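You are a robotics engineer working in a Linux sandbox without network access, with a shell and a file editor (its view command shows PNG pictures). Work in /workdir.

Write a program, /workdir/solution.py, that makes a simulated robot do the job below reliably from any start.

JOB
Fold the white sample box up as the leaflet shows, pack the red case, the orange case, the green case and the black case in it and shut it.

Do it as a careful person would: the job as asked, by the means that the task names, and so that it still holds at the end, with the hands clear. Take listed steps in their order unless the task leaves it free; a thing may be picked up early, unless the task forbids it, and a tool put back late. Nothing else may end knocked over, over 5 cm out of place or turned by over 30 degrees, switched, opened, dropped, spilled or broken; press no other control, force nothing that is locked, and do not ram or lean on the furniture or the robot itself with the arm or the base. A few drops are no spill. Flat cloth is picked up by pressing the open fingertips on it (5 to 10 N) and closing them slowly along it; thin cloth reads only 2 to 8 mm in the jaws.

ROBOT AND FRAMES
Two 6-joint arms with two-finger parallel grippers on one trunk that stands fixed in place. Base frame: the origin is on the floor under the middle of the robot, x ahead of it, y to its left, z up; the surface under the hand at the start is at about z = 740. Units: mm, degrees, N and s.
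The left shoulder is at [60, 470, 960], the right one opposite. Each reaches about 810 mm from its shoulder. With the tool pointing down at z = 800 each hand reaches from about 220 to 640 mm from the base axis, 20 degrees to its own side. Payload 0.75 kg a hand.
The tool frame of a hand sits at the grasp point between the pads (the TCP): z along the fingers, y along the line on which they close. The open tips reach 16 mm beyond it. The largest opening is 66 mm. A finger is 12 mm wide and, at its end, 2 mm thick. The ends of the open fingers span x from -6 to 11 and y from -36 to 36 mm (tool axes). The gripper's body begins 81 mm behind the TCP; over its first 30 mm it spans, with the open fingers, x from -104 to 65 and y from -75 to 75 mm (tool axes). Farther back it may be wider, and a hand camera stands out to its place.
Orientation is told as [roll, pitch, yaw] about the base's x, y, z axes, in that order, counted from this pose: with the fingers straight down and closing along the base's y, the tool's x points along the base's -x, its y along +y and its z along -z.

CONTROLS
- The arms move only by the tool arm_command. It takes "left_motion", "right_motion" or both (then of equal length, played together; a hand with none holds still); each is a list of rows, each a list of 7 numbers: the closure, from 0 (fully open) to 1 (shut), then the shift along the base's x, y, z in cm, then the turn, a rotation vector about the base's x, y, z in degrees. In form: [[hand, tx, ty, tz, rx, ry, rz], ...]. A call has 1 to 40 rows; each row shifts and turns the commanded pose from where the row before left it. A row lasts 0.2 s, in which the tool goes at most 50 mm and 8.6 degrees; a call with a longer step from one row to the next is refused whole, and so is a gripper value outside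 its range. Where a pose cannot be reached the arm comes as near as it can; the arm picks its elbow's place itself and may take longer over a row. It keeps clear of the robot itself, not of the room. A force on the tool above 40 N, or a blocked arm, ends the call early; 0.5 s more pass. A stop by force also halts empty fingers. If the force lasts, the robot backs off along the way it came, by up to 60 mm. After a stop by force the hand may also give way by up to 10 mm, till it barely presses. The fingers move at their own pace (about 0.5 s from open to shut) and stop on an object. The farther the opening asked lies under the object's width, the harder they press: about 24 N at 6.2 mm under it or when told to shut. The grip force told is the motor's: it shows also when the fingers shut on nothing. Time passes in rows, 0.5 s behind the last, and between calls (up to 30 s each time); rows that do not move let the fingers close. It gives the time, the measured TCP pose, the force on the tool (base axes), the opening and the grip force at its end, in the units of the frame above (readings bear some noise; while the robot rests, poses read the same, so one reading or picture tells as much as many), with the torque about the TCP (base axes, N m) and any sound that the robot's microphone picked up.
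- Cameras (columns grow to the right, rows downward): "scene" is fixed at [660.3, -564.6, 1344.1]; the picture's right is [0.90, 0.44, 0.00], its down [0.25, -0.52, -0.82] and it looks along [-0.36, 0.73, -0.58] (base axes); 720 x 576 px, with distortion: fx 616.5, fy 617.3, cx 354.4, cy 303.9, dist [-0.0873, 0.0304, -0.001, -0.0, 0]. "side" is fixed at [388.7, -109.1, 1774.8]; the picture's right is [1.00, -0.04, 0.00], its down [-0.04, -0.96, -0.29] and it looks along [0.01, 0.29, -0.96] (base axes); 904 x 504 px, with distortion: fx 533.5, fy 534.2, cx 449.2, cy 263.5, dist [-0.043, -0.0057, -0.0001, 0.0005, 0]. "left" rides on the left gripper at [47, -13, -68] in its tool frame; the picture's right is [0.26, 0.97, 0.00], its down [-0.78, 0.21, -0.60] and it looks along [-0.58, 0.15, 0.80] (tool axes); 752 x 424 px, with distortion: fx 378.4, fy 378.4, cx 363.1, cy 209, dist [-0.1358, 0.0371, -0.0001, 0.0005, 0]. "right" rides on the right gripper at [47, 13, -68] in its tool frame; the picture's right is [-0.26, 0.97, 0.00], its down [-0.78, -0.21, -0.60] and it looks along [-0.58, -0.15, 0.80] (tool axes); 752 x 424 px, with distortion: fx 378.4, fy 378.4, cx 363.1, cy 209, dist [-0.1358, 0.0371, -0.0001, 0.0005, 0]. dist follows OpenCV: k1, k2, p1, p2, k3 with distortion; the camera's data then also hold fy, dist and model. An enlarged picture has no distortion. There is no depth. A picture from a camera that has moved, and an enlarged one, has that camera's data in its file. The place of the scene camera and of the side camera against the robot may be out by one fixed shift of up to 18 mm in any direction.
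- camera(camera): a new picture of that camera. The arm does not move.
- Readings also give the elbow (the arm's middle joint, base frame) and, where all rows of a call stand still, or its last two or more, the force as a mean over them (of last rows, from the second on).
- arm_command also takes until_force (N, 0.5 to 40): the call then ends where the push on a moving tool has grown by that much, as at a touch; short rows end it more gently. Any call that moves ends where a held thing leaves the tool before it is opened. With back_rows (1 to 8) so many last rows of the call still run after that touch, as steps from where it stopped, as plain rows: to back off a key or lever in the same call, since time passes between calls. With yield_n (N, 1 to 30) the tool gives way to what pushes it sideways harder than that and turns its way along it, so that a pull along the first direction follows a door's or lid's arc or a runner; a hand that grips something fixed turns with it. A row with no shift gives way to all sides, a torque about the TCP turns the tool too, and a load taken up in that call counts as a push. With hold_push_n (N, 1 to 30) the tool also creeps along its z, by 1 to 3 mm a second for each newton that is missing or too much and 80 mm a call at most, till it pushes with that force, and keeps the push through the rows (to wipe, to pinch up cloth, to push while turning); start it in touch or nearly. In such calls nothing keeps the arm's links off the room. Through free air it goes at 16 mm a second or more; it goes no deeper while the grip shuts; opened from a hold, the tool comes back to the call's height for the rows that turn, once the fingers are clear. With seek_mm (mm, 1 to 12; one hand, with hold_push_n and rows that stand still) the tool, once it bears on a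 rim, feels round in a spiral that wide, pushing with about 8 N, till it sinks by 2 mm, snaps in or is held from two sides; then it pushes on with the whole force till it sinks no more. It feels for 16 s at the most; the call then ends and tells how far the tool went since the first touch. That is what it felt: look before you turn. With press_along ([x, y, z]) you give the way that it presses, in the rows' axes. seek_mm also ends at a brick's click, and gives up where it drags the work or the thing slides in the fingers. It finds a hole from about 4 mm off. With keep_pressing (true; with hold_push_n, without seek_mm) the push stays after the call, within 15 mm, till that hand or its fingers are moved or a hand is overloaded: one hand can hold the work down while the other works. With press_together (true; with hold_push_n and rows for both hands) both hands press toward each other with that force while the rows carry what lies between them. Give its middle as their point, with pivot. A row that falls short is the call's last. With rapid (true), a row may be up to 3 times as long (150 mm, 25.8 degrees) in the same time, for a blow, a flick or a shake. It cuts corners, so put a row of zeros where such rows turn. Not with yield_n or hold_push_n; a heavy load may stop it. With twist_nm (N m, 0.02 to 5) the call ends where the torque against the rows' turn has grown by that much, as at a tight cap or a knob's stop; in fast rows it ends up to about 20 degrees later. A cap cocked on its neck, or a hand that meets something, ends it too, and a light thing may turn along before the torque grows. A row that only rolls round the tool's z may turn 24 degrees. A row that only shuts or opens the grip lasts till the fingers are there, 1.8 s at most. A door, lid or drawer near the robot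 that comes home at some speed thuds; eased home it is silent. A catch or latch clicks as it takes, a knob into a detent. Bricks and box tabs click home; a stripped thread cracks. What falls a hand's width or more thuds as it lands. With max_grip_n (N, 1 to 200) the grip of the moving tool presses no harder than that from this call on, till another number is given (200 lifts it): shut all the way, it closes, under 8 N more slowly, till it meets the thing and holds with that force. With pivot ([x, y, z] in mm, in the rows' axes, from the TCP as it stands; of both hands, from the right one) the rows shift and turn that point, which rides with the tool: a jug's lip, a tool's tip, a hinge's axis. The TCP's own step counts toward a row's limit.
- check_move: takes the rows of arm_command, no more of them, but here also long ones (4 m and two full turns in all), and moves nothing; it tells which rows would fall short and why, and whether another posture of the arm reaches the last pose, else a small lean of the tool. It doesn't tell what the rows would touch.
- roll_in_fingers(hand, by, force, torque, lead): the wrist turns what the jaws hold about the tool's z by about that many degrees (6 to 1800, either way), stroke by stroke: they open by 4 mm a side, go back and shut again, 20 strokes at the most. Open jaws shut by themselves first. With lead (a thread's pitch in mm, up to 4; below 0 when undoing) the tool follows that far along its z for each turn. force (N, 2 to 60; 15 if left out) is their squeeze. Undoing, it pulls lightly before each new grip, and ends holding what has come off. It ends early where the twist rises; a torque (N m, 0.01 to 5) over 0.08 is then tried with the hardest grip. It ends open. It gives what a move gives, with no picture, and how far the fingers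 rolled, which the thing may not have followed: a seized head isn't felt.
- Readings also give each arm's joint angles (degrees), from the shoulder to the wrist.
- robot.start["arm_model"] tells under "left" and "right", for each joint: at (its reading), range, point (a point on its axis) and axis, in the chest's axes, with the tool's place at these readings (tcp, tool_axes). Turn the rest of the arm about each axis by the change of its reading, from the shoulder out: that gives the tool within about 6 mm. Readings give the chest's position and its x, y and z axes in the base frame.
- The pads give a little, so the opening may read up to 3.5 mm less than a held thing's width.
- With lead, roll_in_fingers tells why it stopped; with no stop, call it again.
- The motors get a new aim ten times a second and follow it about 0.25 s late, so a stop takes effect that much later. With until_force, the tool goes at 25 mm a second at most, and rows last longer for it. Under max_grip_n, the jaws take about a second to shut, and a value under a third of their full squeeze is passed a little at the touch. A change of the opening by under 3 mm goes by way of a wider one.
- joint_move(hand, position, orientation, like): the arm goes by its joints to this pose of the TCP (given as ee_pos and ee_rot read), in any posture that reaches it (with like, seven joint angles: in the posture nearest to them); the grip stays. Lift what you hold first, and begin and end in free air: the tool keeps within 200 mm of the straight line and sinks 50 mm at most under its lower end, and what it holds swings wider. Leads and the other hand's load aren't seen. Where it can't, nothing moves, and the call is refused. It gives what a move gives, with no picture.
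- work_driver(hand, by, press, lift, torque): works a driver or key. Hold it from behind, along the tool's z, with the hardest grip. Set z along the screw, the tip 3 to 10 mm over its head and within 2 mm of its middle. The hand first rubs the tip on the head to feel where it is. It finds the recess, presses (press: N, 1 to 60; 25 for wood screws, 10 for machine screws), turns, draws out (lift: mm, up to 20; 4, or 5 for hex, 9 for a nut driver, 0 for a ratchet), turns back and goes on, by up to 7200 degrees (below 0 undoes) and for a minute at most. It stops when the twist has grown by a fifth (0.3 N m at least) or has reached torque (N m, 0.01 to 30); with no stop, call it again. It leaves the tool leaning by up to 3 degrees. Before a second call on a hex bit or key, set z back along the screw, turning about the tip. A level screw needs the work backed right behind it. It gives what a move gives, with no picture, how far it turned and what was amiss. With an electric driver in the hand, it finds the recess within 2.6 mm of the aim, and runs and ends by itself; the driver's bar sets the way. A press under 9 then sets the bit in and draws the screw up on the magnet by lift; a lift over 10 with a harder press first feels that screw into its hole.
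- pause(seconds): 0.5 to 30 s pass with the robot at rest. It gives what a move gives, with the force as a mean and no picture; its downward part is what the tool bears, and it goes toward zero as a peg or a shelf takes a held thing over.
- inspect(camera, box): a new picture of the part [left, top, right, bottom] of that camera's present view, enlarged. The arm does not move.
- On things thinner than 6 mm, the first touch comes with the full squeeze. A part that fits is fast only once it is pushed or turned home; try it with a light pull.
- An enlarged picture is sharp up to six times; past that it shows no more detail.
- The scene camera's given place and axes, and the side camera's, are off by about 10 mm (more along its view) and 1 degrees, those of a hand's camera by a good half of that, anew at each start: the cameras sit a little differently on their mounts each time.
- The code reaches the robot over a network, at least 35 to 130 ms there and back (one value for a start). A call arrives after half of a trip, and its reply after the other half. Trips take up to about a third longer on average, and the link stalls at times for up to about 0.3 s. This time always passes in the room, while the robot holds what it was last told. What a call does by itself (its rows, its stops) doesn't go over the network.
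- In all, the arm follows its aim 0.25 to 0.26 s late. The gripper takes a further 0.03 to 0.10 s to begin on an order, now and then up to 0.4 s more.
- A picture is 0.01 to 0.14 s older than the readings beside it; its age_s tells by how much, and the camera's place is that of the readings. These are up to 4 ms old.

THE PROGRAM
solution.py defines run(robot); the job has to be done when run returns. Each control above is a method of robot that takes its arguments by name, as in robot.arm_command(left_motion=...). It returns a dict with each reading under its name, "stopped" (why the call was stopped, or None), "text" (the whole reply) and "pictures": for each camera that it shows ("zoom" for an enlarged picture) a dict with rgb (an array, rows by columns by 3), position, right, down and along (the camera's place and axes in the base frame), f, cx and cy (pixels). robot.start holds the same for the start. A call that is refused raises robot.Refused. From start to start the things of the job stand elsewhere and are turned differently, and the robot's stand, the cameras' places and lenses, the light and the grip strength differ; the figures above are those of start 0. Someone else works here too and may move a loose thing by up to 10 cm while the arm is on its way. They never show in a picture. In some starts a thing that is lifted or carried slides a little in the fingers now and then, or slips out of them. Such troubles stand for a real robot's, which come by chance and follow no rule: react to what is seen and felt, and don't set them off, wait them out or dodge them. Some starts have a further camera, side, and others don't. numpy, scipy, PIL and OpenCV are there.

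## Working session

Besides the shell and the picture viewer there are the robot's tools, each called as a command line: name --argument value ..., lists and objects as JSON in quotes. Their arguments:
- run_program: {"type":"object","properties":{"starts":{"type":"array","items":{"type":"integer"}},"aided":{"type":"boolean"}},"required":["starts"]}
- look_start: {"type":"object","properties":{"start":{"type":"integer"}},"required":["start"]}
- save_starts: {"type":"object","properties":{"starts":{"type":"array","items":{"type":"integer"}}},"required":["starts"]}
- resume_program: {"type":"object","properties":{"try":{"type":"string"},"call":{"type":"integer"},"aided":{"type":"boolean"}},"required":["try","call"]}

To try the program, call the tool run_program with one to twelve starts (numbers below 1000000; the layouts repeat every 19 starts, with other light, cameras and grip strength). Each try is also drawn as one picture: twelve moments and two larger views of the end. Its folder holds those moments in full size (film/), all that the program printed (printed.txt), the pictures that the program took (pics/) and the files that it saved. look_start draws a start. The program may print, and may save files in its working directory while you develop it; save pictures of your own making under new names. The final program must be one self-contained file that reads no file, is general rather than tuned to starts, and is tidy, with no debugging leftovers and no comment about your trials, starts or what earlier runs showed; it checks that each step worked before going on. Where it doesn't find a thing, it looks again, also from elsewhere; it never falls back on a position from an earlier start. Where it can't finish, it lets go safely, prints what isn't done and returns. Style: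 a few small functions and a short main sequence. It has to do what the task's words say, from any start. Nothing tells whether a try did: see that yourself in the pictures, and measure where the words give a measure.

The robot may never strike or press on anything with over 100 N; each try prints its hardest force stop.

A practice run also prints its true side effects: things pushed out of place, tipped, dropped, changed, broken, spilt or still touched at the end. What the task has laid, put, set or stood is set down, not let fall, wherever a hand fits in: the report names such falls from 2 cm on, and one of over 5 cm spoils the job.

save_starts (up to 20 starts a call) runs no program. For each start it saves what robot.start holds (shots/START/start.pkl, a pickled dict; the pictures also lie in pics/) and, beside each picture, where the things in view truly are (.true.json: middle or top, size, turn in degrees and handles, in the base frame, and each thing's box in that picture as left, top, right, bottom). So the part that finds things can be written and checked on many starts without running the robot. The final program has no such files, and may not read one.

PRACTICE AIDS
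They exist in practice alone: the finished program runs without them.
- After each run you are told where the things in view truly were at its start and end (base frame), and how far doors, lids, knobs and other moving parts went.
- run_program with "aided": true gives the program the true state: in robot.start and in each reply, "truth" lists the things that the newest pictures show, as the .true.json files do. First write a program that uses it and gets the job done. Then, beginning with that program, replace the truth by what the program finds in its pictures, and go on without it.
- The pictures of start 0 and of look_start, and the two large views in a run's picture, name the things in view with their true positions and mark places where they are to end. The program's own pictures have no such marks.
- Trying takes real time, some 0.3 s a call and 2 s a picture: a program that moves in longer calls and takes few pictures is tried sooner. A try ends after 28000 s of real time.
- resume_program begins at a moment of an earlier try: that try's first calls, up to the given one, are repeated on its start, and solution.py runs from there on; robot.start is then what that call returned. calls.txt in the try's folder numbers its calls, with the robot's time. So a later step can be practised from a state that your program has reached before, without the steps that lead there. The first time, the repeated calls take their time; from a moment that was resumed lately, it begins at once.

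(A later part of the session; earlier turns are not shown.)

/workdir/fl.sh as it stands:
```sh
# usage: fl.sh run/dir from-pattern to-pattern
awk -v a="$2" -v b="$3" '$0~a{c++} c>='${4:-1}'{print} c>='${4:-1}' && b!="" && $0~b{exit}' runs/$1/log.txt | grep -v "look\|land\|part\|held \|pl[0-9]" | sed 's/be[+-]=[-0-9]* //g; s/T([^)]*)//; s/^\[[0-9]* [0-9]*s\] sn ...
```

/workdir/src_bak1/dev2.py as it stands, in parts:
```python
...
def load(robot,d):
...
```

```bash
cd /workdir; sh fl.sh 071_start61 "flap" "END" | tail -80 | cut -c1-260
```

```text
[1124 1962s] t10 tip [ 1. -53.8 48.8] err [ 1. -0.3 -2.2] f [14. 13. -8.] w 0.0 26.0 | fe+=90 fe-=90 F=89 rim=79 in=100 bk=23 lid=127 w+=158 flap=68
[1127 1965s] tucked tip [ 3.4 41.2 49.2] err [0. 0. 0.] f [ 1. 2. 18.] w 61.0 2.3 | s+=88 s-=88 rim=79 bk=23 lid=128 w+=158 w-=-36 flap=68
[1130 1967s] home tip [ 6.8 38.9 50.4] err [ 6.8 -5. 19.1] f [ 2. 3. 30.] w 61.1 3.9 | s+=88 s-=88 rim=79 bk=24 lid=127 w+=158 w-=-37 flap=68
[1135 1984s] up tip [ 2.4 101.5 170.9] err [ 2.4 -1. -0.4] f [-1. -0. -8.] w 65.2 0.1 | s+=88 fe+=90 fe-=90 F=90 rim=79 in=100 lid=79 w+=94 w-=-9 flap=68
[1142 1991s] strip [ 3.2 3.4 4.9 20.9 21.9] table 19 80 s-=88 fe-=90 rim=79 bk=12 lid=79 w+=94 w-=-9 flap=68
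[1148 1999s] CHEAT ['lid', 'back'] s-=88 fe-=90 rim=79 bk=12 lid=79 w+=94 w-=-9 flap=68
[1150 2004s] bring [-1.4 19.7 0. 0. 0. -0.9]
[1159 2015s] tuck 2.5 -1 45 [ 90.1 275.3]
[1166 2034s] over tip [ 2.3 46.3 50.6] err [2.3 0.2 1.7] f [-5. 10. 16.] w 59.7 0.2 | fe+=90 fe-=90 F=90 rim=79 in=100 bk=21 lid=126 w+=152 flap=68
[1170 2037s] t5 tip [ 1. -80.1 92.3] err [ 1.1 -0. 0.3] f [ 0. -0. 4.] w 0.0 26.0 | fe+=90 F=89 rim=79 in=100 bk=20 lid=127 w+=152 flap=68
[1176 2042s] t8 tip [ 1.7 -51.1 70.8] err [0. 0. 0.] f [-12. -12. 3.] w 0.0 25.6 | fe+=90 F=89 rim=79 in=100 bk=20 lid=127 w+=152 flap=68
[1181 2045s] t9 tip [ 0.3 -51.3 60. ] err [0.3 1.2 0. ] f [4. 2. 5.] w 0.0 25.5 | fe+=90 fe-=90 F=89 rim=79 in=100 bk=21 lid=127 w+=154 flap=68
[1188 2050s] t10 tip [ 0.2 -54.1 53.5] err [ 0.2 -0.6 2.5] f [ 0. -2. -7.] w 0.0 26.1 | fe+=90 fe-=90 F=89 rim=79 in=100 bk=23 lid=127 w+=158 flap=68
[1191 2052s] tucked tip [ 2.6 40.8 48.6] err [0. 0. 0.] f [ 4. -0. 18.] w 60.8 3.5 | s+=88 s-=88 rim=79 bk=23 lid=128 w+=158 w-=-35 flap=68
[1194 2055s] home tip [ 5.2 38.9 50. ] err [ 5.2 -4.9 18.7] f [-6. 7. 30.] w 60.8 3.6 | s+=88 s-=88 rim=79 bk=24 lid=127 w+=157 w-=-38 flap=68
[1199 2072s] up tip [ 0.7 104.2 169.8] err [ 0.7 1.7 -1.5] f [ 0. -2. -8.] w 65.5 0.0 | s+=88 fe+=90 fe-=90 F=90 rim=79 in=100 lid=79 w+=94 w-=-9 flap=68
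[1206 2079s] strip [ 3.3 3.5 8.1 20.7 22.5] table 19 80 s-=88 fe-=90 rim=79 bk=12 lid=79 w+=94 w-=-9 flap=68
[1214 2093s] CHEAT lost [] s+=88 s-=88 rim=79 bk=12 lid=79 w+=94 w-=-9 flap=68
[1216 2097s] STEP FAILED the lid does not stay shut
[1223 2106s] bring [ 0.8 21.9 0. 0. 0. -0.7]
[1232 2117s] tuck 2.5 -1 45 [ 90.2 275.3]
[1239 2135s] over tip [ 1. 44.9 52. ] err [ 1. -1.1 3.1] f [-4. 3. 11.] w 60.9 3.4 | fe+=90 fe-=90 F=90 rim=79 in=100 bk=20 lid=126 w+=151 flap=68
[1244 2139s] t5 tip [ 0.6 -80. 92.4] err [0. 0. 0.] f [-2. -2. -7.] w 0.0 23.9 | fe+=90 F=90 rim=79 in=100 bk=20 lid=127 w+=151 flap=68
[1251 2145s] t8 tip [ 0.2 -50.6 69.8] err [0. 0. 0.] f [-15. -13. 4.] w 0.0 24.4 | fe+=90 F=90 rim=79 in=100 bk=20 lid=127 w+=152 flap=68
[1258 2150s] t9 tip [ 3.4 -52. 62.1] err [0. 0. 0.] f [-7. -4. -4.] w 0.0 23.1 | fe+=90 F=90 rim=79 in=100 bk=21 lid=127 w+=154 flap=68
[1264 2154s] t10 tip [ 1.4 -52.9 50.4] err [ 1.4 0.6 -0.6] f [-4. -4. -7.] w 0.0 23.8 | fe+=90 fe-=90 F=89 rim=79 in=100 bk=23 lid=127 w+=158 flap=68
[1267 2157s] tucked tip [ 1.7 41.1 49.7] err [0. 0. 0.] f [-4. 1. 18.] w 61.0 4.2 | s+=88 s-=88 rim=79 bk=22 lid=128 w+=158 w-=-35 flap=68
[1270 2159s] home tip [ 4.1 38.4 50.5] err [ 4.1 -5.4 19.2] f [ 4. 3. 32.] w 60.9 3.0 | s+=88 s-=88 rim=79 bk=24 lid=128 w+=157 w-=-38 flap=68
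[1275 2176s] up tip [ -2.9 101.2 165.7] err [-2.9 -1.3 -5.7] f [ 0. -2. -9.] w 65.5 0.0 | s+=88 fe+=90 fe-=90 F=90 rim=78 in=100 lid=79 w+=94 w-=-9 flap=68
[1282 2183s] strip [ 3.3 3.4 8. 20.8 22.5] table 19 80 s-=88 fe-=90 rim=78 bk=12 lid=79 w+=94 w-=-9 flap=68
[1290 2197s] CHEAT lost [] s+=88 s-=88 rim=78 bk=12 lid=79 w+=94 w-=-9 flap=68
[1292 2201s] bring [-2.2 21.8 0. 0. 0. -0.3]
[1301 2212s] tuck 2.5 -1 45 [ 90.1 275.3]
[1308 2231s] over tip [ 1.3 45.3 50.5] err [ 1.3 -0.8 1.6] f [-15. 13. 14.] w 59.9 0.0 | fe+=90 fe-=90 F=90 rim=78 in=100 bk=21 lid=126 w+=151 flap=68
[1313 2235s] t5 tip [ 1.3 -81.6 91.5] err [ 1.3 -1.6 -0.5] f [14. 12. -6.] w 0.0 25.7 | fe+=90 F=90 rim=78 in=100 bk=21 lid=126 w+=151 flap=68
[1321 2241s] t8 tip [ -0. -51.9 70.3] err [ 0. -0.3 0.3] f [16. 12. -7.] w 0.0 26.5 | fe+=90 F=90 rim=78 in=100 bk=19 lid=127 w+=150 flap=68
[1328 2246s] t9 tip [ 0.4 -52.5 60.8] err [ 0.4 -0. 0.8] f [13. 11. -4.] w 0.0 25.5 | fe+=90 F=90 rim=78 in=100 bk=20 lid=127 w+=152 flap=68
[1335 2251s] t10 tip [ 1.6 -51.6 53.8] err [1.6 1.9 2.8] f [11. 7. -8.] w 0.0 25.8 | fe+=90 fe-=90 F=90 rim=78 in=100 bk=22 lid=127 w+=157 flap=68
[1338 2254s] tucked tip [ 1.4 39.6 47.7] err [0. 0. 0.] f [-16. 9. 18.] w 60.7 3.0 | s+=88 s-=88 rim=78 bk=23 lid=128 w+=158 w-=-35 flap=68
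[1341 2256s] home tip [ 3.8 37.4 48.4] err [ 3.8 -6.4 17.1] f [-2. 6. 35.] w 60.8 2.6 | s+=88 s-=88 rim=79 bk=24 lid=127 w+=158 w-=-38 flap=68
[1346 2273s] up tip [ -1.8 103.2 164.8] err [-1.8 0.8 -6.6] f [-1. -1. -9.] w 65.3 0.0 | s-=88 fe+=90 fe-=90 F=90 rim=78 in=100 lid=79 w+=94 w-=-9 flap=68
[1353 2281s] strip [ 3.3 3.5 5. 20.8 22.1] table 19 80 s-=88 fe-=90 rim=78 bk=12 lid=79 w+=94 w-=-9 flap=68
[1361 2295s] CHEAT lost [] s+=88 s-=88 rim=78 bk=12 lid=79 w+=94 w-=-9 flap=68
[1363 2299s] bring [-6.4 27.2 0. 0. 0. -0.9]
[1372 2311s] tuck 2.5 -1 45 [ 90.2 275.2]
[1379 2329s] over tip [ 1.1 46.2 50.6] err [0. 0. 0.] f [-8. 7. 11.] w 60.6 1.9 | fe+=90 fe-=90 F=90 rim=78 in=100 bk=21 lid=126 w+=151 flap=68
[1384 2333s] t5 tip [ -0.5 -79.3 91.2] err [0. 0. 0.] f [-2. -0. -7.] w 0.1 25.5 | fe+=90 F=90 rim=78 in=100 bk=21 lid=126 w+=151 flap=68
[1391 2338s] t8 tip [ 0.5 -51.1 69.4] err [0. 0. 0.] f [-3. -4. -6.] w 0.1 25.6 | fe+=90 F=90 rim=78 in=100 bk=20 lid=127 w+=152 flap=68
[1396 2341s] t9 tip [ -1.3 -53.3 59. ] err [0. 0. 0.] f [3. 3. 5.] w 0.1 24.9 | fe+=90 fe-=90 F=90 rim=78 in=100 bk=22 lid=127 w+=155 flap=68
[1402 2345s] t10 tip [ -0.1 -53.9 49.8] err [-0. -0.4 -1.2] f [-2. -2. -4.] w 0.1 25.2 | fe+=90 fe-=90 F=89 rim=78 in=100 bk=23 lid=127 w+=158 flap=68
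[1405 2348s] tucked tip [ 2.1 41.6 48.5] err [0. 0. 0.] f [-0. 2. 20.] w 60.3 1.5 | s+=88 s-=88 rim=78 bk=23 lid=128 w+=158 w-=-36 flap=68
[1408 2351s] home tip [ 4.8 39.7 49.6] err [ 4.9 -4.1 18.3] f [-1. 6. 35.] w 60.8 2.2 | s+=88 s-=88 rim=79 bk=24 lid=127 w+=158 w-=-38 flap=68
[1413 2367s] up tip [ 1. 106.8 167.6] err [ 1. 4.3 -3.7] f [-1. -1. -9.] w 65.4 0.0 | s-=88 fe+=90 fe-=90 F=90 rim=78 in=100 lid=79 w+=94 w-=-9 flap=68
[1420 2375s] strip [ 3.3 3.5 20.1 21.3 22.3] table 19 80 s-=88 fe-=90 rim=78 bk=12 lid=79 w+=94 w-=-9 flap=68
[1428 2389s] CHEAT lost [] s+=88 s-=88 rim=78 bk=12 lid=79 w+=94 w-=-9 flap=68
[1430 2392s] bring [-3.4 16.5 0. 0. 0. -0.7]
[1439 2404s] tuck 2.5 -1 45 [ 89.7 274.6]
[1446 2422s] over tip [ 2.4 45.1 52.5] err [ 2.4 -0.9 3.6] f [ 9. -0. 16.] w 59.6 0.2 | fe+=90 fe-=90 F=90 rim=78 in=100 bk=21 lid=126 w+=151 flap=68
[1449 2425s] t5 tip [ -1.1 -81.5 91.9] err [-1.1 -1.5 -0.1] f [-14. -13. 3.] w 0.3 25.8 | fe+=90 F=90 rim=78 in=100 bk=20 lid=127 w+=151 flap=68
[1455 2430s] t8 tip [ -1.6 -51.2 70. ] err [-1.5 0.3 -0. ] f [-14. -12. 4.] w 0.3 26.5 | fe+=90 F=90 rim=78 in=100 bk=20 lid=127 w+=152 flap=68
[1462 2434s] t9 tip [ -0.6 -52.5 58. ] err [0. 0. 0.] f [ 2. -0. -7.] w 0.3 26.0 | fe+=90 fe-=90 F=90 rim=78 in=100 bk=21 lid=127 w+=154 flap=68
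[1467 2438s] t10 tip [ -0.8 -54.4 50. ] err [0. 0. 0.] f [4. 3. 3.] w 0.3 25.9 | fe+=90 fe-=90 F=90 rim=78 in=100 bk=23 lid=127 w+=158 flap=68
[1470 2440s] tucked tip [ 3.8 39.8 50.1] err [0. 0. 0.] f [ 6. -1. 17.] w 60.7 2.9 | s+=88 s-=88 rim=78 bk=23 lid=128 w+=158 w-=-35 flap=68
[1473 2443s] home tip [ 5.9 37.8 50.9] err [ 5.9 -6. 19.6] f [ 3. 2. 30.] w 60.4 3.0 | s+=88 s-=88 rim=79 bk=24 lid=127 w+=158 w-=-37 flap=68
[1478 2460s] up tip [ 1.8 102.9 170.8] err [ 1.8 0.5 -0.6] f [ 2. -1. -8.] w 64.8 0.1 | fe+=90 fe-=90 F=90 rim=78 in=100 lid=79 w+=94 w-=-9 flap=68
[1485 2467s] strip [ 3.3 3.5 20.1 21.4 22. ] table 19 80 s-=88 fe-=90 rim=78 bk=12 lid=79 w+=94 w-=-9 flap=68
[1493 2482s] CHEAT lost [] s+=88 s-=88 rim=78 bk=12 lid=79 w+=94 w-=-9 flap=68
[1495 2485s] tuck 2.5 -1 45 [ 90. 275.]
[1502 2504s] over tip [ 2. 45.5 51.8] err [ 2. -0.5 2.9] f [ 2. 1. 10.] w 60.2 0.9 | fe+=90 fe-=90 F=90 rim=78 in=100 bk=21 lid=126 w+=151 flap=68
[1506 2507s] t5 tip [ 0.8 -79.4 92.9] err [0.8 0.6 0.9] f [4. 2. 4.] w 0.0 25.9 | fe+=90 F=90 rim=78 in=100 bk=21 lid=126 w+=151 flap=68
[1512 2512s] t8 tip [ 1.2 -52. 70.5] err [ 1.2 -0.5 0.6] f [-13. -12. 4.] w 0.0 25.6 | fe+=90 F=90 rim=78 in=100 bk=20 lid=126 w+=151 flap=68
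[1519 2516s] t9 tip [ -0. -52.8 58.9] err [ 0. -0.3 -1.1] f [-2. -3. -6.] w 0.0 26.9 | fe+=90 fe-=90 F=90 rim=78 in=100 bk=21 lid=127 w+=152 flap=68
[1524 2520s] t10 tip [ -1.6 -53.6 50.7] err [-1.6 -0.1 -0.3] f [4. 2. 3.] w 0.0 25.7 | fe+=90 fe-=90 F=90 rim=78 in=100 bk=23 lid=127 w+=156 flap=68
[1527 2522s] tucked tip [ 3.3 42.1 50.4] err [0. 0. 0.] f [-8. 10. 17.] w 60.8 1.9 | s+=88 s-=88 rim=78 bk=23 lid=127 w+=158 w-=-32 flap=68
[1530 2525s] home tip [ 5.6 39. 50.4] err [ 5.6 -4.9 19.1] f [ 0. 3. 32.] w 60.9 3.5 | s+=88 s-=88 rim=79 bk=25 lid=127 w+=158 w-=-37 flap=68
[1535 2542s] up tip [ -1.7 102.1 168. ] err [-1.7 -0.4 -3.3] f [-0. -1. -8.] w 65.3 0.0 | fe+=90 fe-=90 F=90 rim=79 in=100 lid=79 w+=94 w-=-9 flap=68
[1542 2549s] strip [ 3.3 3.5 20.4 21.4 22.2] table 19 80 s-=88 fe-=90 rim=79 bk=12 lid=79 w+=94 w-=-9 flap=68
[1550 2564s] CHEAT lost [] s+=88 s-=88 rim=79 bk=12 lid=79 w+=94 w-=-9 flap=68
[1552 2568s] STEP FAILED the lid does not stay shut
[1557 2574s] END
```

```bash
cd /workdir; ls runs/071_start61/dbg | tail -80 | tr '\n' ' '; cat fl.sh; cat st.py; cat mont.py
```

```text
772_ytucked.jpg 774_zhome.jpg 775_yhome.jpg 779_zup.jpg 780_yup.jpg 785_strip.jpg 788_left.jpg 789_side.jpg 790_scene.jpg 792_left.jpg 793_side.jpg 794_scene.jpg 796_left.jpg 799_left.jpg 808_left.jpg 816_zover.jpg 817_yover.jpg 820_zt5.jpg 821_yt5.jpg 828_zt8.jpg 829_yt8.jpg 835_zt9.jpg 836_yt9.jpg 842_zt10.jpg 843_yt10.jpg 845_ztucked.jpg 846_ytucked.jpg 848_zhome.jpg 849_yhome.jpg 853_zup.jpg 854_yup.jpg 859_strip.jpg 862_left.jpg 863_side.jpg 864_scene.jpg 866_left.jpg 869_left.jpg 876_left.jpg 877_side.jpg 878_scene.jpg 880_left.jpg 889_left.jpg 897_zover.jpg 898_yover.jpg 902_zt5.jpg 903_yt5.jpg 908_zt8.jpg 909_yt8.jpg 915_zt9.jpg 916_yt9.jpg 920_zt10.jpg 921_yt10.jpg 923_ztucked.jpg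 924_ytucked.jpg 926_zhome.jpg 927_yhome.jpg 931_zup.jpg 932_yup.jpg 937_strip.jpg 940_left.jpg 941_side.jpg 943_left.jpg 944_side.jpg 946_left.jpg 949_left.jpg 958_left.jpg 966_zover.jpg 967_yover.jpg 969_zt5.jpg 970_yt5.jpg 977_zt8.jpg 978_yt8.jpg 983_zt9.jpg 984_yt9.jpg 990_zt10.jpg 991_yt10.jpg 993_ztucked.jpg 994_ytucked.jpg 996_zhome.jpg 997_yhome.jpg # usage: fl.sh run/dir from-pattern to-pattern
awk -v a="$2" -v b="$3" '$0~a{c++} c>='${4:-1}'{print} c>='${4:-1}' && b!="" && $0~b{exit}' runs/$1/log.txt | grep -v "look\|land\|part\|held \|pl[0-9]" | sed 's/be[+-]=[-0-9]* //g; s/T([^)]*)//; s/^\[[0-9]* [0-9]*s\] snap [a-z0-9]*/@/; s/  */ /g; s/(the readings.*//' | tr '\n' '~' | sed 's/~@/ |/g' | tr '~' '\n' | cut -c1-230
import re,sys,glob
for d in sorted(glob.glob('runs/%s_start*'%sys.argv[1])):
    L=open(d+'/log.txt').read().split('\n'); out={}; cur=None
    for l in L:
        m=re.search(r'\] fold (\S+) (\S+) (\S+)',l)
        if m: cur=m[1]; out.setdefault(cur,[]).append(m[2]+('' if m[3]=='1' else "'")); continue
        if re.search(r'\] (ear|station|carry|anchor) ',l): cur=None
        if cur:
            m=re.search(r'land \[ *(\S+) +(\S+) +(\S+) *\] in \S+ \[(.*)\]',l)
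            if m and abs(int(out[cur][-1].strip("'")))<8: out[cur][-1]+='(z%.0f f%.0f)'%(float(m[3]),float(m[4].split()[2]))
            if 'FAIL' in l: out[cur][-1]+='X'
    print(d[9:])
    for k,v in out.items(): print('   ',k,' '.join(v[:12]))
import sys,cv2,numpy as np,os
# mont.py out cols scale files...
out,cols,sc=sys.argv[1],int(sys.argv[2]),float(sys.argv[3]); fs=sys.argv[4:]
ims=[cv2.imread(f) for f in fs]
ims=[cv2.resize(i,None,fx=sc,fy=sc,interpolation=cv2.INTER_AREA) for i in ims]
h=max(i.shape[0] for i in ims); w=max(i.shape[1] for i in ims)
W=np.zeros((h*((len(ims)+cols-1)//cols),w*cols,3),np.uint8)
for k,(i,f) in enumerate(zip(ims,fs)):
    cv2.putText(i,os.path.basename(f)[:-4],(4,14),0,0.5,(0,0,255),1)
    W[k//cols*h:k//cols*h+i.shape[0],k%cols*w:k%cols*w+i.shape[1]]=i
cv2.imwrite(out,W)
```

```bash
cd /workdir; grep -n "lift" runs/071_start61/log.txt | head -3; awk '/fold wing\+/{c=1} c{print} /snap up/{exit}' runs/071_start61/log.txt | grep -v "land\|part\|held " | sed 's/[fb]e[+-]=[-0-9]* //g; s/s[+-]=[-0-9]* //g; s/F=[0-9]* //; s/rim=[0-9]* //; s/in=[0-9]* //' | cut -c1-150 | tail -42; ls runs/071_start61/dbg | grep "lift\|over" | head
```

```text
301:[663 1289s] lift tip [-81.1  82.5 104.7] err [ 1.4 -1.   2. ] f [-11.  18.   1.] w 2.0 32.7
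302:[665 1289s] snap lift T(446 59 751 y8 t8) s-=89 fe-=90 be+=86 be-=81 rim=80 bk=14 lid=65 w+=92 w-=88 flap=69
[672 1310s] look left 0.67 E(442 64 y6)  | T(445 67 741 y6 t0) lid=30 w+=92 w-=82 flap=69
[672 1310s] tuck 2.5 -1 45 [ 90. 268.]
[678 1328s]    !! stopped in row 7 (left hand): the force on the tool passed its limit at 40 N (the readings are from after the stop); the commanded p
[678 1328s] FAIL the left arm was stopped in row 7 (left hand): the force on the tool passed its limit at 40 N (the readings are from after the stop);
[687 1339s] strip [ 0.5  4.3 19.7 22.7 47.9] table 19 80 T(467 -15 741 y16 t0) lid=49 w+=92 w-=79 flap=69
[690 1344s] look left 0.30 E(446 44 y8) lid~35 be-~80 bk~69 | T(467 -15 741 y16 t0) lid=49 w+=92 w-=79 flap=69
[691 1344s] look side 0.68 E(464 -16 y16) lid~38 be-~81 bk~12 | T(467 -15 741 y16 t0) lid=49 w+=92 w-=79 flap=69
[692 1344s] look left 0.72 E(465 -17 y16) be-~80 | T(467 -15 741 y16 t0) lid=49 w+=92 w-=79 flap=69
[692 1344s] bring [-24.9  86.9   0.    0.    0.  -11.1]
[700 1357s] look side 0.81 E(439 73 y5) be-~80 | T(440 74 741 y6 t0) lid=49 w-=79
[701 1357s] look left 0.69 E(439 73 y5) be-~80 | T(440 74 741 y6 t0) lid=49 w-=79
[701 1357s] tuck 2.5 -1 45 [ 90.6 269.7]
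[706 1374s]    !! stopped in row 7 (left hand): the force on the tool passed its limit at 40 N (the readings are from after the stop); the commanded p
[706 1374s] FAIL the left arm was stopped in row 7 (left hand): the force on the tool passed its limit at 40 N (the readings are from after the stop);
[715 1386s] strip [ 3.9  5.5 20.6 36.8 46.3] table 19 80 T(456 7 741 y16 t0) lid=52 w+=92 w-=77 flap=69
[717 1388s] look side 0.33 E(443 46 y16) bk~19 be-~79 | T(456 7 741 y16 t0) lid=52 w+=92 w-=77 flap=69
[719 1392s] look left 0.32 E(443 77 y15) be-~80 bk~57 | T(456 7 741 y16 t0) lid=52 w+=92 w-=77 flap=69
[720 1392s] look side 0.35 E(445 35 y16) be-~80 bk~75 | T(456 7 741 y16 t0) lid=52 w+=92 w-=77 flap=69
[721 1392s] look scene 0.44 E(449 20 y15) bk~9 | T(456 7 741 y16 t0) lid=52 w+=92 w-=77 flap=69
[723 1400s] look left 0.11 E(392 -49 y16) lid~15 be-~80 bk~70 | T(456 7 741 y16 t0) lid=52 w+=92 w-=77 flap=69
[724 1400s] look side 0.33 E(445 36 y16) be-~80 bk~75 | T(456 7 741 y16 t0) lid=52 w+=92 w-=77 flap=69
[725 1400s] look scene 0.42 E(448 21 y15) be-~80 bk~10 | T(456 7 741 y16 t0) lid=52 w+=92 w-=77 flap=69
[727 1409s] look left 0.67 E(455 6 y16)  | T(456 7 741 y16 t0) lid=52 w+=92 w-=77 flap=69
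[727 1409s] bring [-15.4  64.1   0.    0.    0.  -10.9]
[736 1424s] look left 0.63 E(440 68 y5)  | T(440 68 741 y5 t0) lid=52 w-=77 flap=69
[736 1424s] tuck 2.5 -1 45 [ 90.1 269. ]
[743 1442s] over tip [ 3.9 43.4 55.1] err [0. 0. 0.] f [-4.  8. 17.] w 60.8 2.0
[745 1442s] snap over T(444 61 741 y5 t0) bk=14 lid=130 w+=153 flap=69
[748 1445s] t5 tip [ -0.1 -80.1  95. ] err [0. 0. 0.] f [-3. -1. -8.] w 0.0 23.2
[750 1445s] snap t5 T(444 61 741 y5 t0) bk=14 lid=131 w+=154 w-=-26 flap=69
[754 1450s] t8 tip [  0.1 -51.   69.7] err [ 0.1  0.5 -0.2] f [-13. -11.   4.] w 0.0 23.1
[756 1450s] snap t8 T(444 61 741 y5 t0) bk=14 lid=131 w+=154 flap=69
[760 1454s] t9 tip [  0.8 -52.2  60.1] err [0. 0. 0.] f [-13. -10.   4.] w 0.0 22.0
[762 1454s] snap t9 T(444 61 741 y5 t0) bk=15 lid=132 w+=156 flap=69
[767 1459s] t10 tip [ -0.6 -52.2  50.7] err [-0.6  1.3 -0.3] f [-1. -3. -6.] w 0.0 23.2
[769 1459s] snap t10 T(444 60 741 y5 t0) bk=16 lid=131 w+=156 flap=69
[770 1462s] tucked tip [ 4.3 41.6 54.3] err [0. 0. 0.] f [-15.  15.  28.] w 60.7 3.1
[772 1462s] snap tucked T(444 60 741 y5 t0) bk=16 lid=131 w+=155 w-=-38 flap=69
[773 1465s] home tip [ 6.9 38.7 55.9] err [ 6.9 -5.1 24.6] f [-4.  7. 37.] w 60.9 3.1
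[775 1465s] snap home T(446 58 741 y5 t0) bk=17 lid=130 w+=155 w-=-38 flap=69
[778 1481s] up tip [  1.1 103.7 167.6] err [ 1.1  1.2 -3.7] f [-0. -0. -8.] w 65.4 0.1
[780 1481s] snap up T(446 36 741 y6 t0) lid=78 w+=92 w-=-9 flap=69
1034_zover.jpg
1035_yover.jpg
1101_zover.jpg
1102_yover.jpg
1167_zover.jpg
1168_yover.jpg
1240_zover.jpg
1241_yover.jpg
1309_zover.jpg
1310_yover.jpg
```

```bash
cd /workdir; D=runs/071_start61/dbg; python3 mont.py v/m.png 2 0.7 $D/*_zlift.jpg $D/744_zover.jpg $D/672_left.jpg $D/779_zup.jpg; ls $D | grep lift; for s in 61 64 68 69 70 72 75; do grep "snap lift" runs/071_start$s/log.txt | sed 's/[fb]e[+-]=[-0-9]* //g; s/s[+-]=[-0-9]* //g' | head -2; done; sed -n 1,60p src_bak7/h_lid.py
```

```text
664_zlift.jpg
665_ylift.jpg
[665 1289s] snap lift T(446 59 751 y8 t8) rim=80 bk=14 lid=65 w+=92 w-=88 flap=69
[662 1239s] snap lift T(439 70 753 y7 t9) rim=84 bk=12 lid=66 w+=94 w-=89 flap=61
[879 1764s] snap lift T(447 59 752 y7 t9) rim=80 bk=13 lid=67 w+=92 w-=88 flap=37
[694 1247s] snap lift T(451 55 752 y7 t9) rim=82 bk=13 lid=66 w+=93 w-=89 flap=64
[621 1277s] snap lift T(438 63 752 y8 t9) rim=80 bk=13 lid=66 w+=90 w-=88 flap=66
[1193 2294s] snap lift T(426 70 750 y10 t7) rim=87 bk=13 lid=67 w+=93 w-=87 flap=64
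[842 1612s] snap lift T(440 55 753 y9 t10) rim=80 bk=13 lid=63 w+=93 w-=86 flap=59
# ---------------------------------------------------------------- the lid
def lid_frame(box, back, lid):
    angles = [{'back': back, 'lid': lid}.get(name, 0) for name in NAMES[1:]]
    return panel_frames(box, angles)[NAMES.index('lid')]


def anchor(arm, world):
    path = front_path(world, 'anchor')()
    perform(arm, [(0, path[:1]), (80, path[1:2])])
    arm.settle(path[1][0], 2, 1)
    perform(arm, [(60, path[2:])])
    return [(80, path[2:0:-1]), (100, path[:1])]


def lift_path(arm, box):
    """Poses of a hand that holds a wing and raises the lid by it."""
    grip = hand_pose((82.5, 180, 14), (0, -sin(45), -cos(45)), X)
    return [lid_frame(box, .92 * angle, .08 * angle) @ grip for angle in np.linspace(0, LIFT, 10)]


LIFT = 84


def lift_lid(arm, box):
    """Pinch a wing and bend the back wall up, so that the lid stays clear of the table."""
    path = lift_path(arm, box)
    arm.swing(shifted(path[0], Z * 50), 40)
    arm.go(path[0], speed=80, within=2)
    arm.follow(path[:1], 0, free=False)
    SNAP(arm, 'l0')  #D
    arm.follow(path[1:], speed=70, free=False)
    SNAP(arm, 'lift')  #D
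    arm.robot.pause(seconds=8)
    arm.follow(path[:4:-1], speed=90, free=False)
    arm.follow(path[5:6], 36, free=False)
    arm.follow([path[5] @ frame(origin=-Z * 80)], free=False)


def shut_path(arm, box):
    """The fingertips get behind the raised lid and lead it over and down: the way there, over, and home."""
    def at(side, back, lid, reach, lean, off=0., push=0.):
        point = apply(lid_frame(np.eye(4), back, lid), (0, 112.1 + reach, -HALF - 4 - off))
        return box @ hand_pose(point, (0, -sin(lean), -cos(lean)), X * side), 36, -push * Z

    side = max((1, -1), key=lambda side: arm.ease([at(side, 12, 0, 105, 52)[0], at(side, 90, 90, 100, 20)[0]]))
    there = [at(side, 22, 0, 215, 52), at(side, 10, 0, 165, 52), at(side, 12, 0, 105, 52)]
    over = [at(side, back, lid, 103, lean) for back, lid, lean in ((30, 0, 52), (45, 5, 50), (55, 20, 48), (65, 35, 45), (75, 50, 40))]
    home = [at(side, 81, 64, 101, 35), at(side, 82, 75, 100, 30), at(side, 82, 85, 100, 25), at(side, 87, 90, 102, 20),
            at(side, 90, 90, 106, 20), at(side, 90, 90, 108, 20, -3, 12)]
    return there, over, home


def shut(arm, world, helper):
    box = world.box()
    letting_go = anchor(helper, world)
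    SNAP(helper, 'anchor')  #D
    lift_lid(arm, box)
    perform(helper, letting_go)
    path = front_path(world, 'stop')()
    perform(helper, [(0, path[:1]), (80, path[1:])])
```

View /workdir/v/m.png

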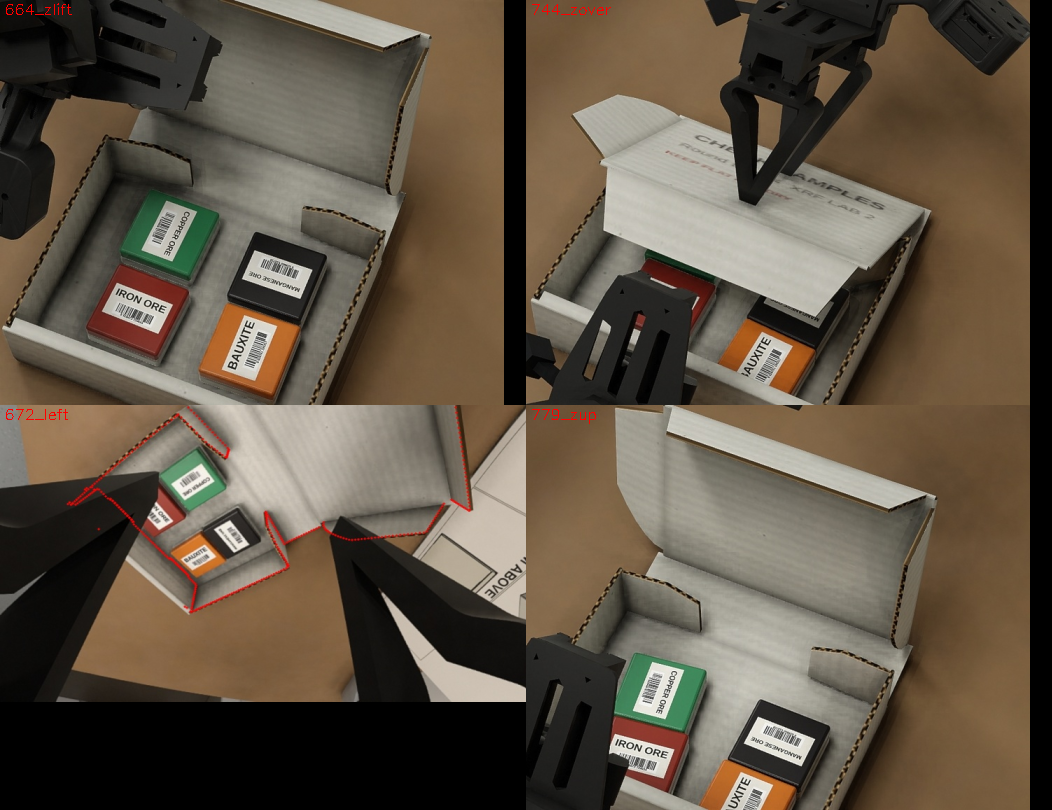

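```bash
cd /workdir; grep -A8 "def anchor_path" src_bak7/e_fold.py; grep "anchor\|'stop'" src_bak7/f_steps.py; awk '/\] anchor /{c=1} c{print}' runs/070_start51/log.txt | grep "snap\|FAIL" | sed 's/fe[+-]=[-0-9]* //g; s/s[+-]=[-0-9]* //g; s/F=[0-9]* //; s/rim=[0-9]* //; s/in=[0-9]* //' | cut -c1-130 | head -20; ls runs/070_start51/dbg | grep "_z" | tail -22 | tr '\n' ' '; grep -l "snap lift" runs/0[67]*/log.txt | tr '\n' ' '
```

```text
def anchor_path(place, stance, lean):
    """The fingers come down over the front wall, pinch it and hold the box down."""
    return [leaning(jaws(place @ frame(origin=X * 45), stance, MIDDLE, -3.3, z, 0, width, push, order), stance, lean)
            for z, width, order, push in ((90, 34, 34, 0), (28, 34, 34, 0), (28, 10, 0, 0), (28, 10, 0, 7))]


def stop_path(place, stance, lean):
    """Both fingertips stand just before the front wall, so that the box cannot slide away from the other hand."""
    return [(place @ hand_pose((0, y, z), (0, -sin(lean), -cos(lean)), -X), OPEN, 0 * Z) for y, z in ((45, 90), (20, 22), (5, 22))]
    'roll': (roll_path, 'right', (30, 35, 40), (55, 85)), 'anchor': (anchor_path, 'right', (35, 40, 45), ()),
    'stop': (stop_path, 'right', (45, 55), ())}
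[700 1357s] snap anchor T(397 160 741 y10 t0) be-=85 w-=85
[705 1364s] snap l0 T(398 160 742 y10 t0) be+=85 w+=90 flap=96
[708 1371s] snap lift T(398 159 742 y9 t0) be+=88 lid=13 w+=89 flap=96
[719 1397s] snap stop T(397 161 741 y9 t0) w+=87 flap=96
[722 1401s] snap there T(397 162 741 y9 t0) be+=86 be-=86 flap=96
[725 1405s] snap o2 T(397 162 741 y9 t0) lid=2 w+=87 w-=85 flap=96
[728 1408s] snap o5 T(397 162 742 y10 t1) lid=27 w+=87 w-=85 flap=96
[731 1410s] snap h0 T(397 162 742 y10 t0) bk=91 lid=50 w+=87 w-=85 flap=96
[734 1412s] snap h1 T(397 162 741 y10 t0) bk=91 lid=63 w+=87 w-=86 flap=96
[739 1419s] snap h2 T(398 161 741 y10 t0) bk=91 lid=73 w+=87 w-=87 flap=96
[742 1421s] snap h3 T(404 150 741 y10 t0) bk=90 lid=78 w+=87 w-=87 flap=97
[745 1422s] snap h4 T(401 150 741 y9 t0) lid=88 w+=87 w-=87 flap=96
[748 1424s] snap h5 T(400 151 741 y9 t0) lid=92 w+=88 w-=88 flap=96
[752 1436s] snap up T(391 156 741 y8 t0) lid=55 w+=87 w-=85 flap=96
[755 1440s] snap end T(391 156 741 y8 t0) be+=86 be-=86 bk=45 lid=52 w+=87 w-=85 flap=96
342_zpr5.jpg 345_zpr6.jpg 348_zpr7.jpg 351_zpr8.jpg 354_zpr9.jpg 357_zpr10.jpg 373_zpz.jpg 699_zanchor.jpg 704_zl0.jpg 707_zlift.jpg 718_zstop.jpg 721_zthere.jpg 724_zo2.jpg 727_zo5.jpg 730_zh0.jpg 733_zh1.jpg 738_zh2.jpg 741_zh3.jpg 744_zh4.jpg 747_zh5.jpg 751_zup.jpg 754_zend.jpg runs/066_start40/log.txt runs/066_start44/log.txt runs/066_start56/log.txt runs/069_start42/log.txt runs/070_start51/log.txt runs/071_start61/log.txt runs/071_start64/log.txt runs/071_start68/log.txt runs/071_start69/log.txt runs/071_start70/log.txt runs/071_start72/log.txt runs/071_start75/log.txt 
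```

```bash
cd /workdir; D=runs/070_start51/dbg; python3 mont.py v/m.png 3 0.55 $D/707_zlift.jpg $D/727_zo5.jpg $D/738_zh2.jpg $D/741_zh3.jpg $D/747_zh5.jpg $D/754_zend.jpg; python3 -c "
import json,glob
f=sorted(glob.glob('shots/*/pics/*scene*.true.json'))[0]
for t in json.load(open(f)) if isinstance(json.load(open(f)),list) else json.load(open(f))['things']:
    if 'lid' in t['name'] or 'back wall' in t['name']: print(t)
"; ls runs/071_start61; tail -30 runs/071_start61/printed.txt | cut -c1-200 | head
```

```text
{'name': 'white sample box back wall', 'centre': [306.0, 374.0, 741.0], 'moves': 'turns', 'axis': [0.83, 0.56, 0.0], 'pivot': [318.0, 356.0, 741.0], 'now': -0.0, 'shut_open': [90.0, 0.0], 'box': [351, 257, 446, 277]}
calls.txt
dbg
film
film.png
log.txt
looks.pkl
pics
printed.txt
solution.py
Not done: could not shut the lid (the lid does not stay shut), so the later steps are left undone too.
```

View /workdir/v/m.png

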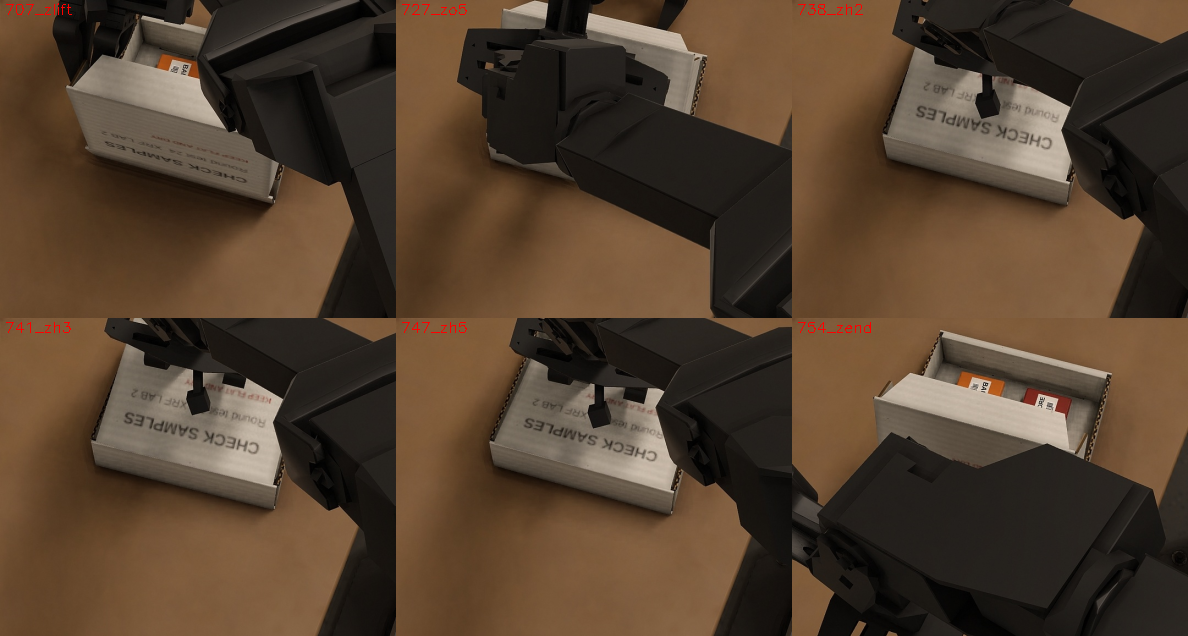

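```bash
cd /workdir; for s in 61 64 68 69 70 72 75; do echo "== $s"; awk '/snap lift/{c=1} c{print} /snap up/{exit}' runs/071_start$s/log.txt | grep "!!\|look left" | sed 's/[fb]e[+-]=[-0-9]* //g; s/s[+-]=[-0-9]* //g; s/F=[0-9]* //; s/rim=[0-9]* //; s/in=[0-9]* //; s/(the readings.*//' | cut -c1-120 | head -3; done; python3 st.py 071 | grep "wing\|flap\|start"; grep -n "^678\|^ *678" runs/071_start61/calls.txt | cut -c1-300
```

```text
== 61
[672 1310s] look left 0.67 E(442 64 y6)  | T(445 67 741 y6 t0) lid=30 w+=92 w-=82 flap=69
[678 1328s]    !! stopped in row 7 (left hand): the force on the tool passed its limit at 40 N 
[690 1344s] look left 0.30 E(446 44 y8) lid~35 be-~80 bk~69 | T(467 -15 741 y16 t0) lid=49 w+=92 w-=79 flap=69
== 64
[669 1257s] look left 0.47 E(439 78 y7) lid~17 bk~12 | T(437 79 741 y7 t0) lid=31 w+=94 w-=89 flap=61
[669 1257s] look left 0.00 E(439 78 y6) lid~15 bk~48 | T(437 79 741 y7 t0) lid=31 w+=94 w-=89 flap=61
[671 1262s] look left 0.53 E(439 78 y6) lid~13 bk~26 rim~76 | T(437 79 741 y7 t0) lid=31 w+=94 w-=89 flap=61
== 68
[886 1782s] look left 0.53 E(443 68 y6)  | T(447 67 741 y7 t0) lid=31 w+=92 w-=88 flap=37
[886 1782s] look left 0.47 E(443 68 y6) flap~32 lid~16 bk~11 | T(447 67 741 y7 t0) lid=31 w+=92 w-=88 flap=37
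[888 1789s] look left 0.65 E(443 68 y6) rim~74 | T(447 67 741 y7 t0) lid=31 w+=92 w-=88 flap=37
== 69
[701 1265s] look left 0.53 E(446 65 y6)  | T(448 65 741 y6 t0) lid=31 w+=93 w-=82 flap=64
[701 1265s] look left 0.00 E(446 65 y6) lid~52 | T(448 65 741 y6 t0) lid=31 w+=93 w-=82 flap=64
[703 1270s] look left 0.51 E(446 65 y6) lid~3 | T(448 65 741 y6 t0) lid=31 w+=93 w-=82 flap=64
== 70
[628 1298s] look left 0.53 E(439 67 y6) lid~-0 | T(435 71 741 y7 t0) lid=31 w+=90 w-=84 flap=66
[630 1298s] look left 0.67 E(439 67 y6)  | T(435 71 741 y7 t0) lid=31 w+=90 w-=84 flap=66
[635 1317s]    !! stopped in row 6 (left hand): the force on the tool passed its limit at 40 N 
== 72
[1201 2317s] look left 0.50 E(432 74 y9) lid~52 bk~93 rim~82 | T(425 75 741 y9 t0) lid=32 w+=93 w-=84 flap=63
[1204 2317s] look left 0.29 E(427 108 y9) bk~7 | T(425 75 741 y9 t0) lid=32 w+=93 w-=84 flap=63
[1204 2317s] look left 0.26 E(429 105 y9) bk~58 rim~82 | T(425 75 741 y9 t0) lid=32 w+=93 w-=84 flap=63
== 75
[849 1630s] look left 0.42 E(435 69 y8) flap~53 | T(438 67 741 y8 t0) lid=28 w+=93 w-=77 flap=59
[849 1630s] look left 0.45 E(435 69 y8) flap~52 lid~15 bk~12 | T(438 67 741 y8 t0) lid=28 w+=93 w-=77 flap=59
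[851 1636s] look left 0.71 E(435 69 y8) rim~94 | T(438 67 741 y8 t0) lid=28 w+=93 w-=77 flap=59
start58
start59
start61
    wing+ 0(z1 f19) 8 52 83
    wing- 0'(z1 f25) -5'(z2 f26) -2'(z1 f21) -5'(z2 f18) -2'(z3 f26) -4'(z1 f18) 2'(z1 f22) -4'(z3 f29) 2'(z1 f23) -1'(z2 f21) 33'
    flap 0(z2 f24) 7(z1 f16) 37XXXXX
start64
    wing+ 0(z2 f20) 10 53 84
    wing- 0'(z1 f25) 1'(z2 f23) 0'(z1 f22) 1'(z1 f19) 0'(z2 f22) 0'(z1 f14) 0'(z1 f21) 33' 74'X
    flap 0(z2 f24) -1(z2 f23) -0(z1 f16) 23XXXXXXX
start66
start67
start68
    wing+ 0(z-0 f18) 3(z0 f17) 35 83
    wing- 0'(z2 f20) -0'(z2 f23) -1'(z0 f16) -1'(z1 f16) -0'(z2 f22) -0'(z1 f12) 0'(z1 f20) -0'(z2 f18) -0'(z0 f16) -1'(z1 f14) 0'(z2 f23) 1'(z1 f18)
    flap 0(z-0 f15) -1(z1 f19) -1(z0 f14) -2(z1 f19) -2(z2 f26) -2(z0 f15) -2(z1 f18) -2(z2 f21) 0(z1 f18) -0(z1 f21) 0(z3 f22) -2(z1 f19)
start69
    wing+ 0(z1 f18) 19 55 80
    wing- 0'(z2 f24) -0'(z3 f24) -0'(z1 f17) -0'(z2 f26) -0'(z3 f24) 1'(z1 f16) 0'(z2 f22) 5'(z2 f18) 35'
    flap 0(z2 f21) -1(z2 f22) -1(z1 f18) -1(z2 f19) 34XXXXXXX
start70
    wing+ 0(z3 f19) 17 55 84
    wing- 0'(z2 f20) -1'(z3 f26) 14' 55'
    flap 0(z2 f22) 2(z3 f24) -2(z2 f20) -3(z2 f22) -0(z4 f30) 0(z2 f19) 3(z2 f18) 37XXXXXXXXXXXXXXXX
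start71
start72
    wing+ 0(z1 f17) 14 57 81
    wing- 0'(z3 f23) -0'(z3 f27) -0'(z1 f17) -1'(z1 f17) -0'(z3 f28) -1'(z1 f18) 1'(z1 f18) -0'(z3 f23) -1'(z1 f18) -0'(z1 f20) -0'(z3 f28) -0'(z1 f18)
    flap 0(z1 f19) -1(z2 f22) -1(z0 f14) -1(z0 f19) -1(z3 f24) -1(z0 f16) -1(z1 f21) -1(z2 f23) -1(z1 f17) -1(z2 f22) -1(z4 f23) -1(z2 f20)
start75
    wing+ 0(z-1 f16) 3(z-0 f17) 34 83
    wing- 0'(z0 f19) -0'(z1 f20) -1'(z-0 f17) -1'(z-0 f20) -1'(z2 f25) -1'(z-1 f19) -0'(z0 f18) 0'(z1 f19) 0'(z-0 f18) 0'(z-0 f18) 0'(z1 f21) 0'(z-1 f18)
    flap 0(z-1 f14) -1(z0 f19) 0(z-1 f16) -0(z-0 f18) 30XXXX
678:678 1328.1 s arm_command
```

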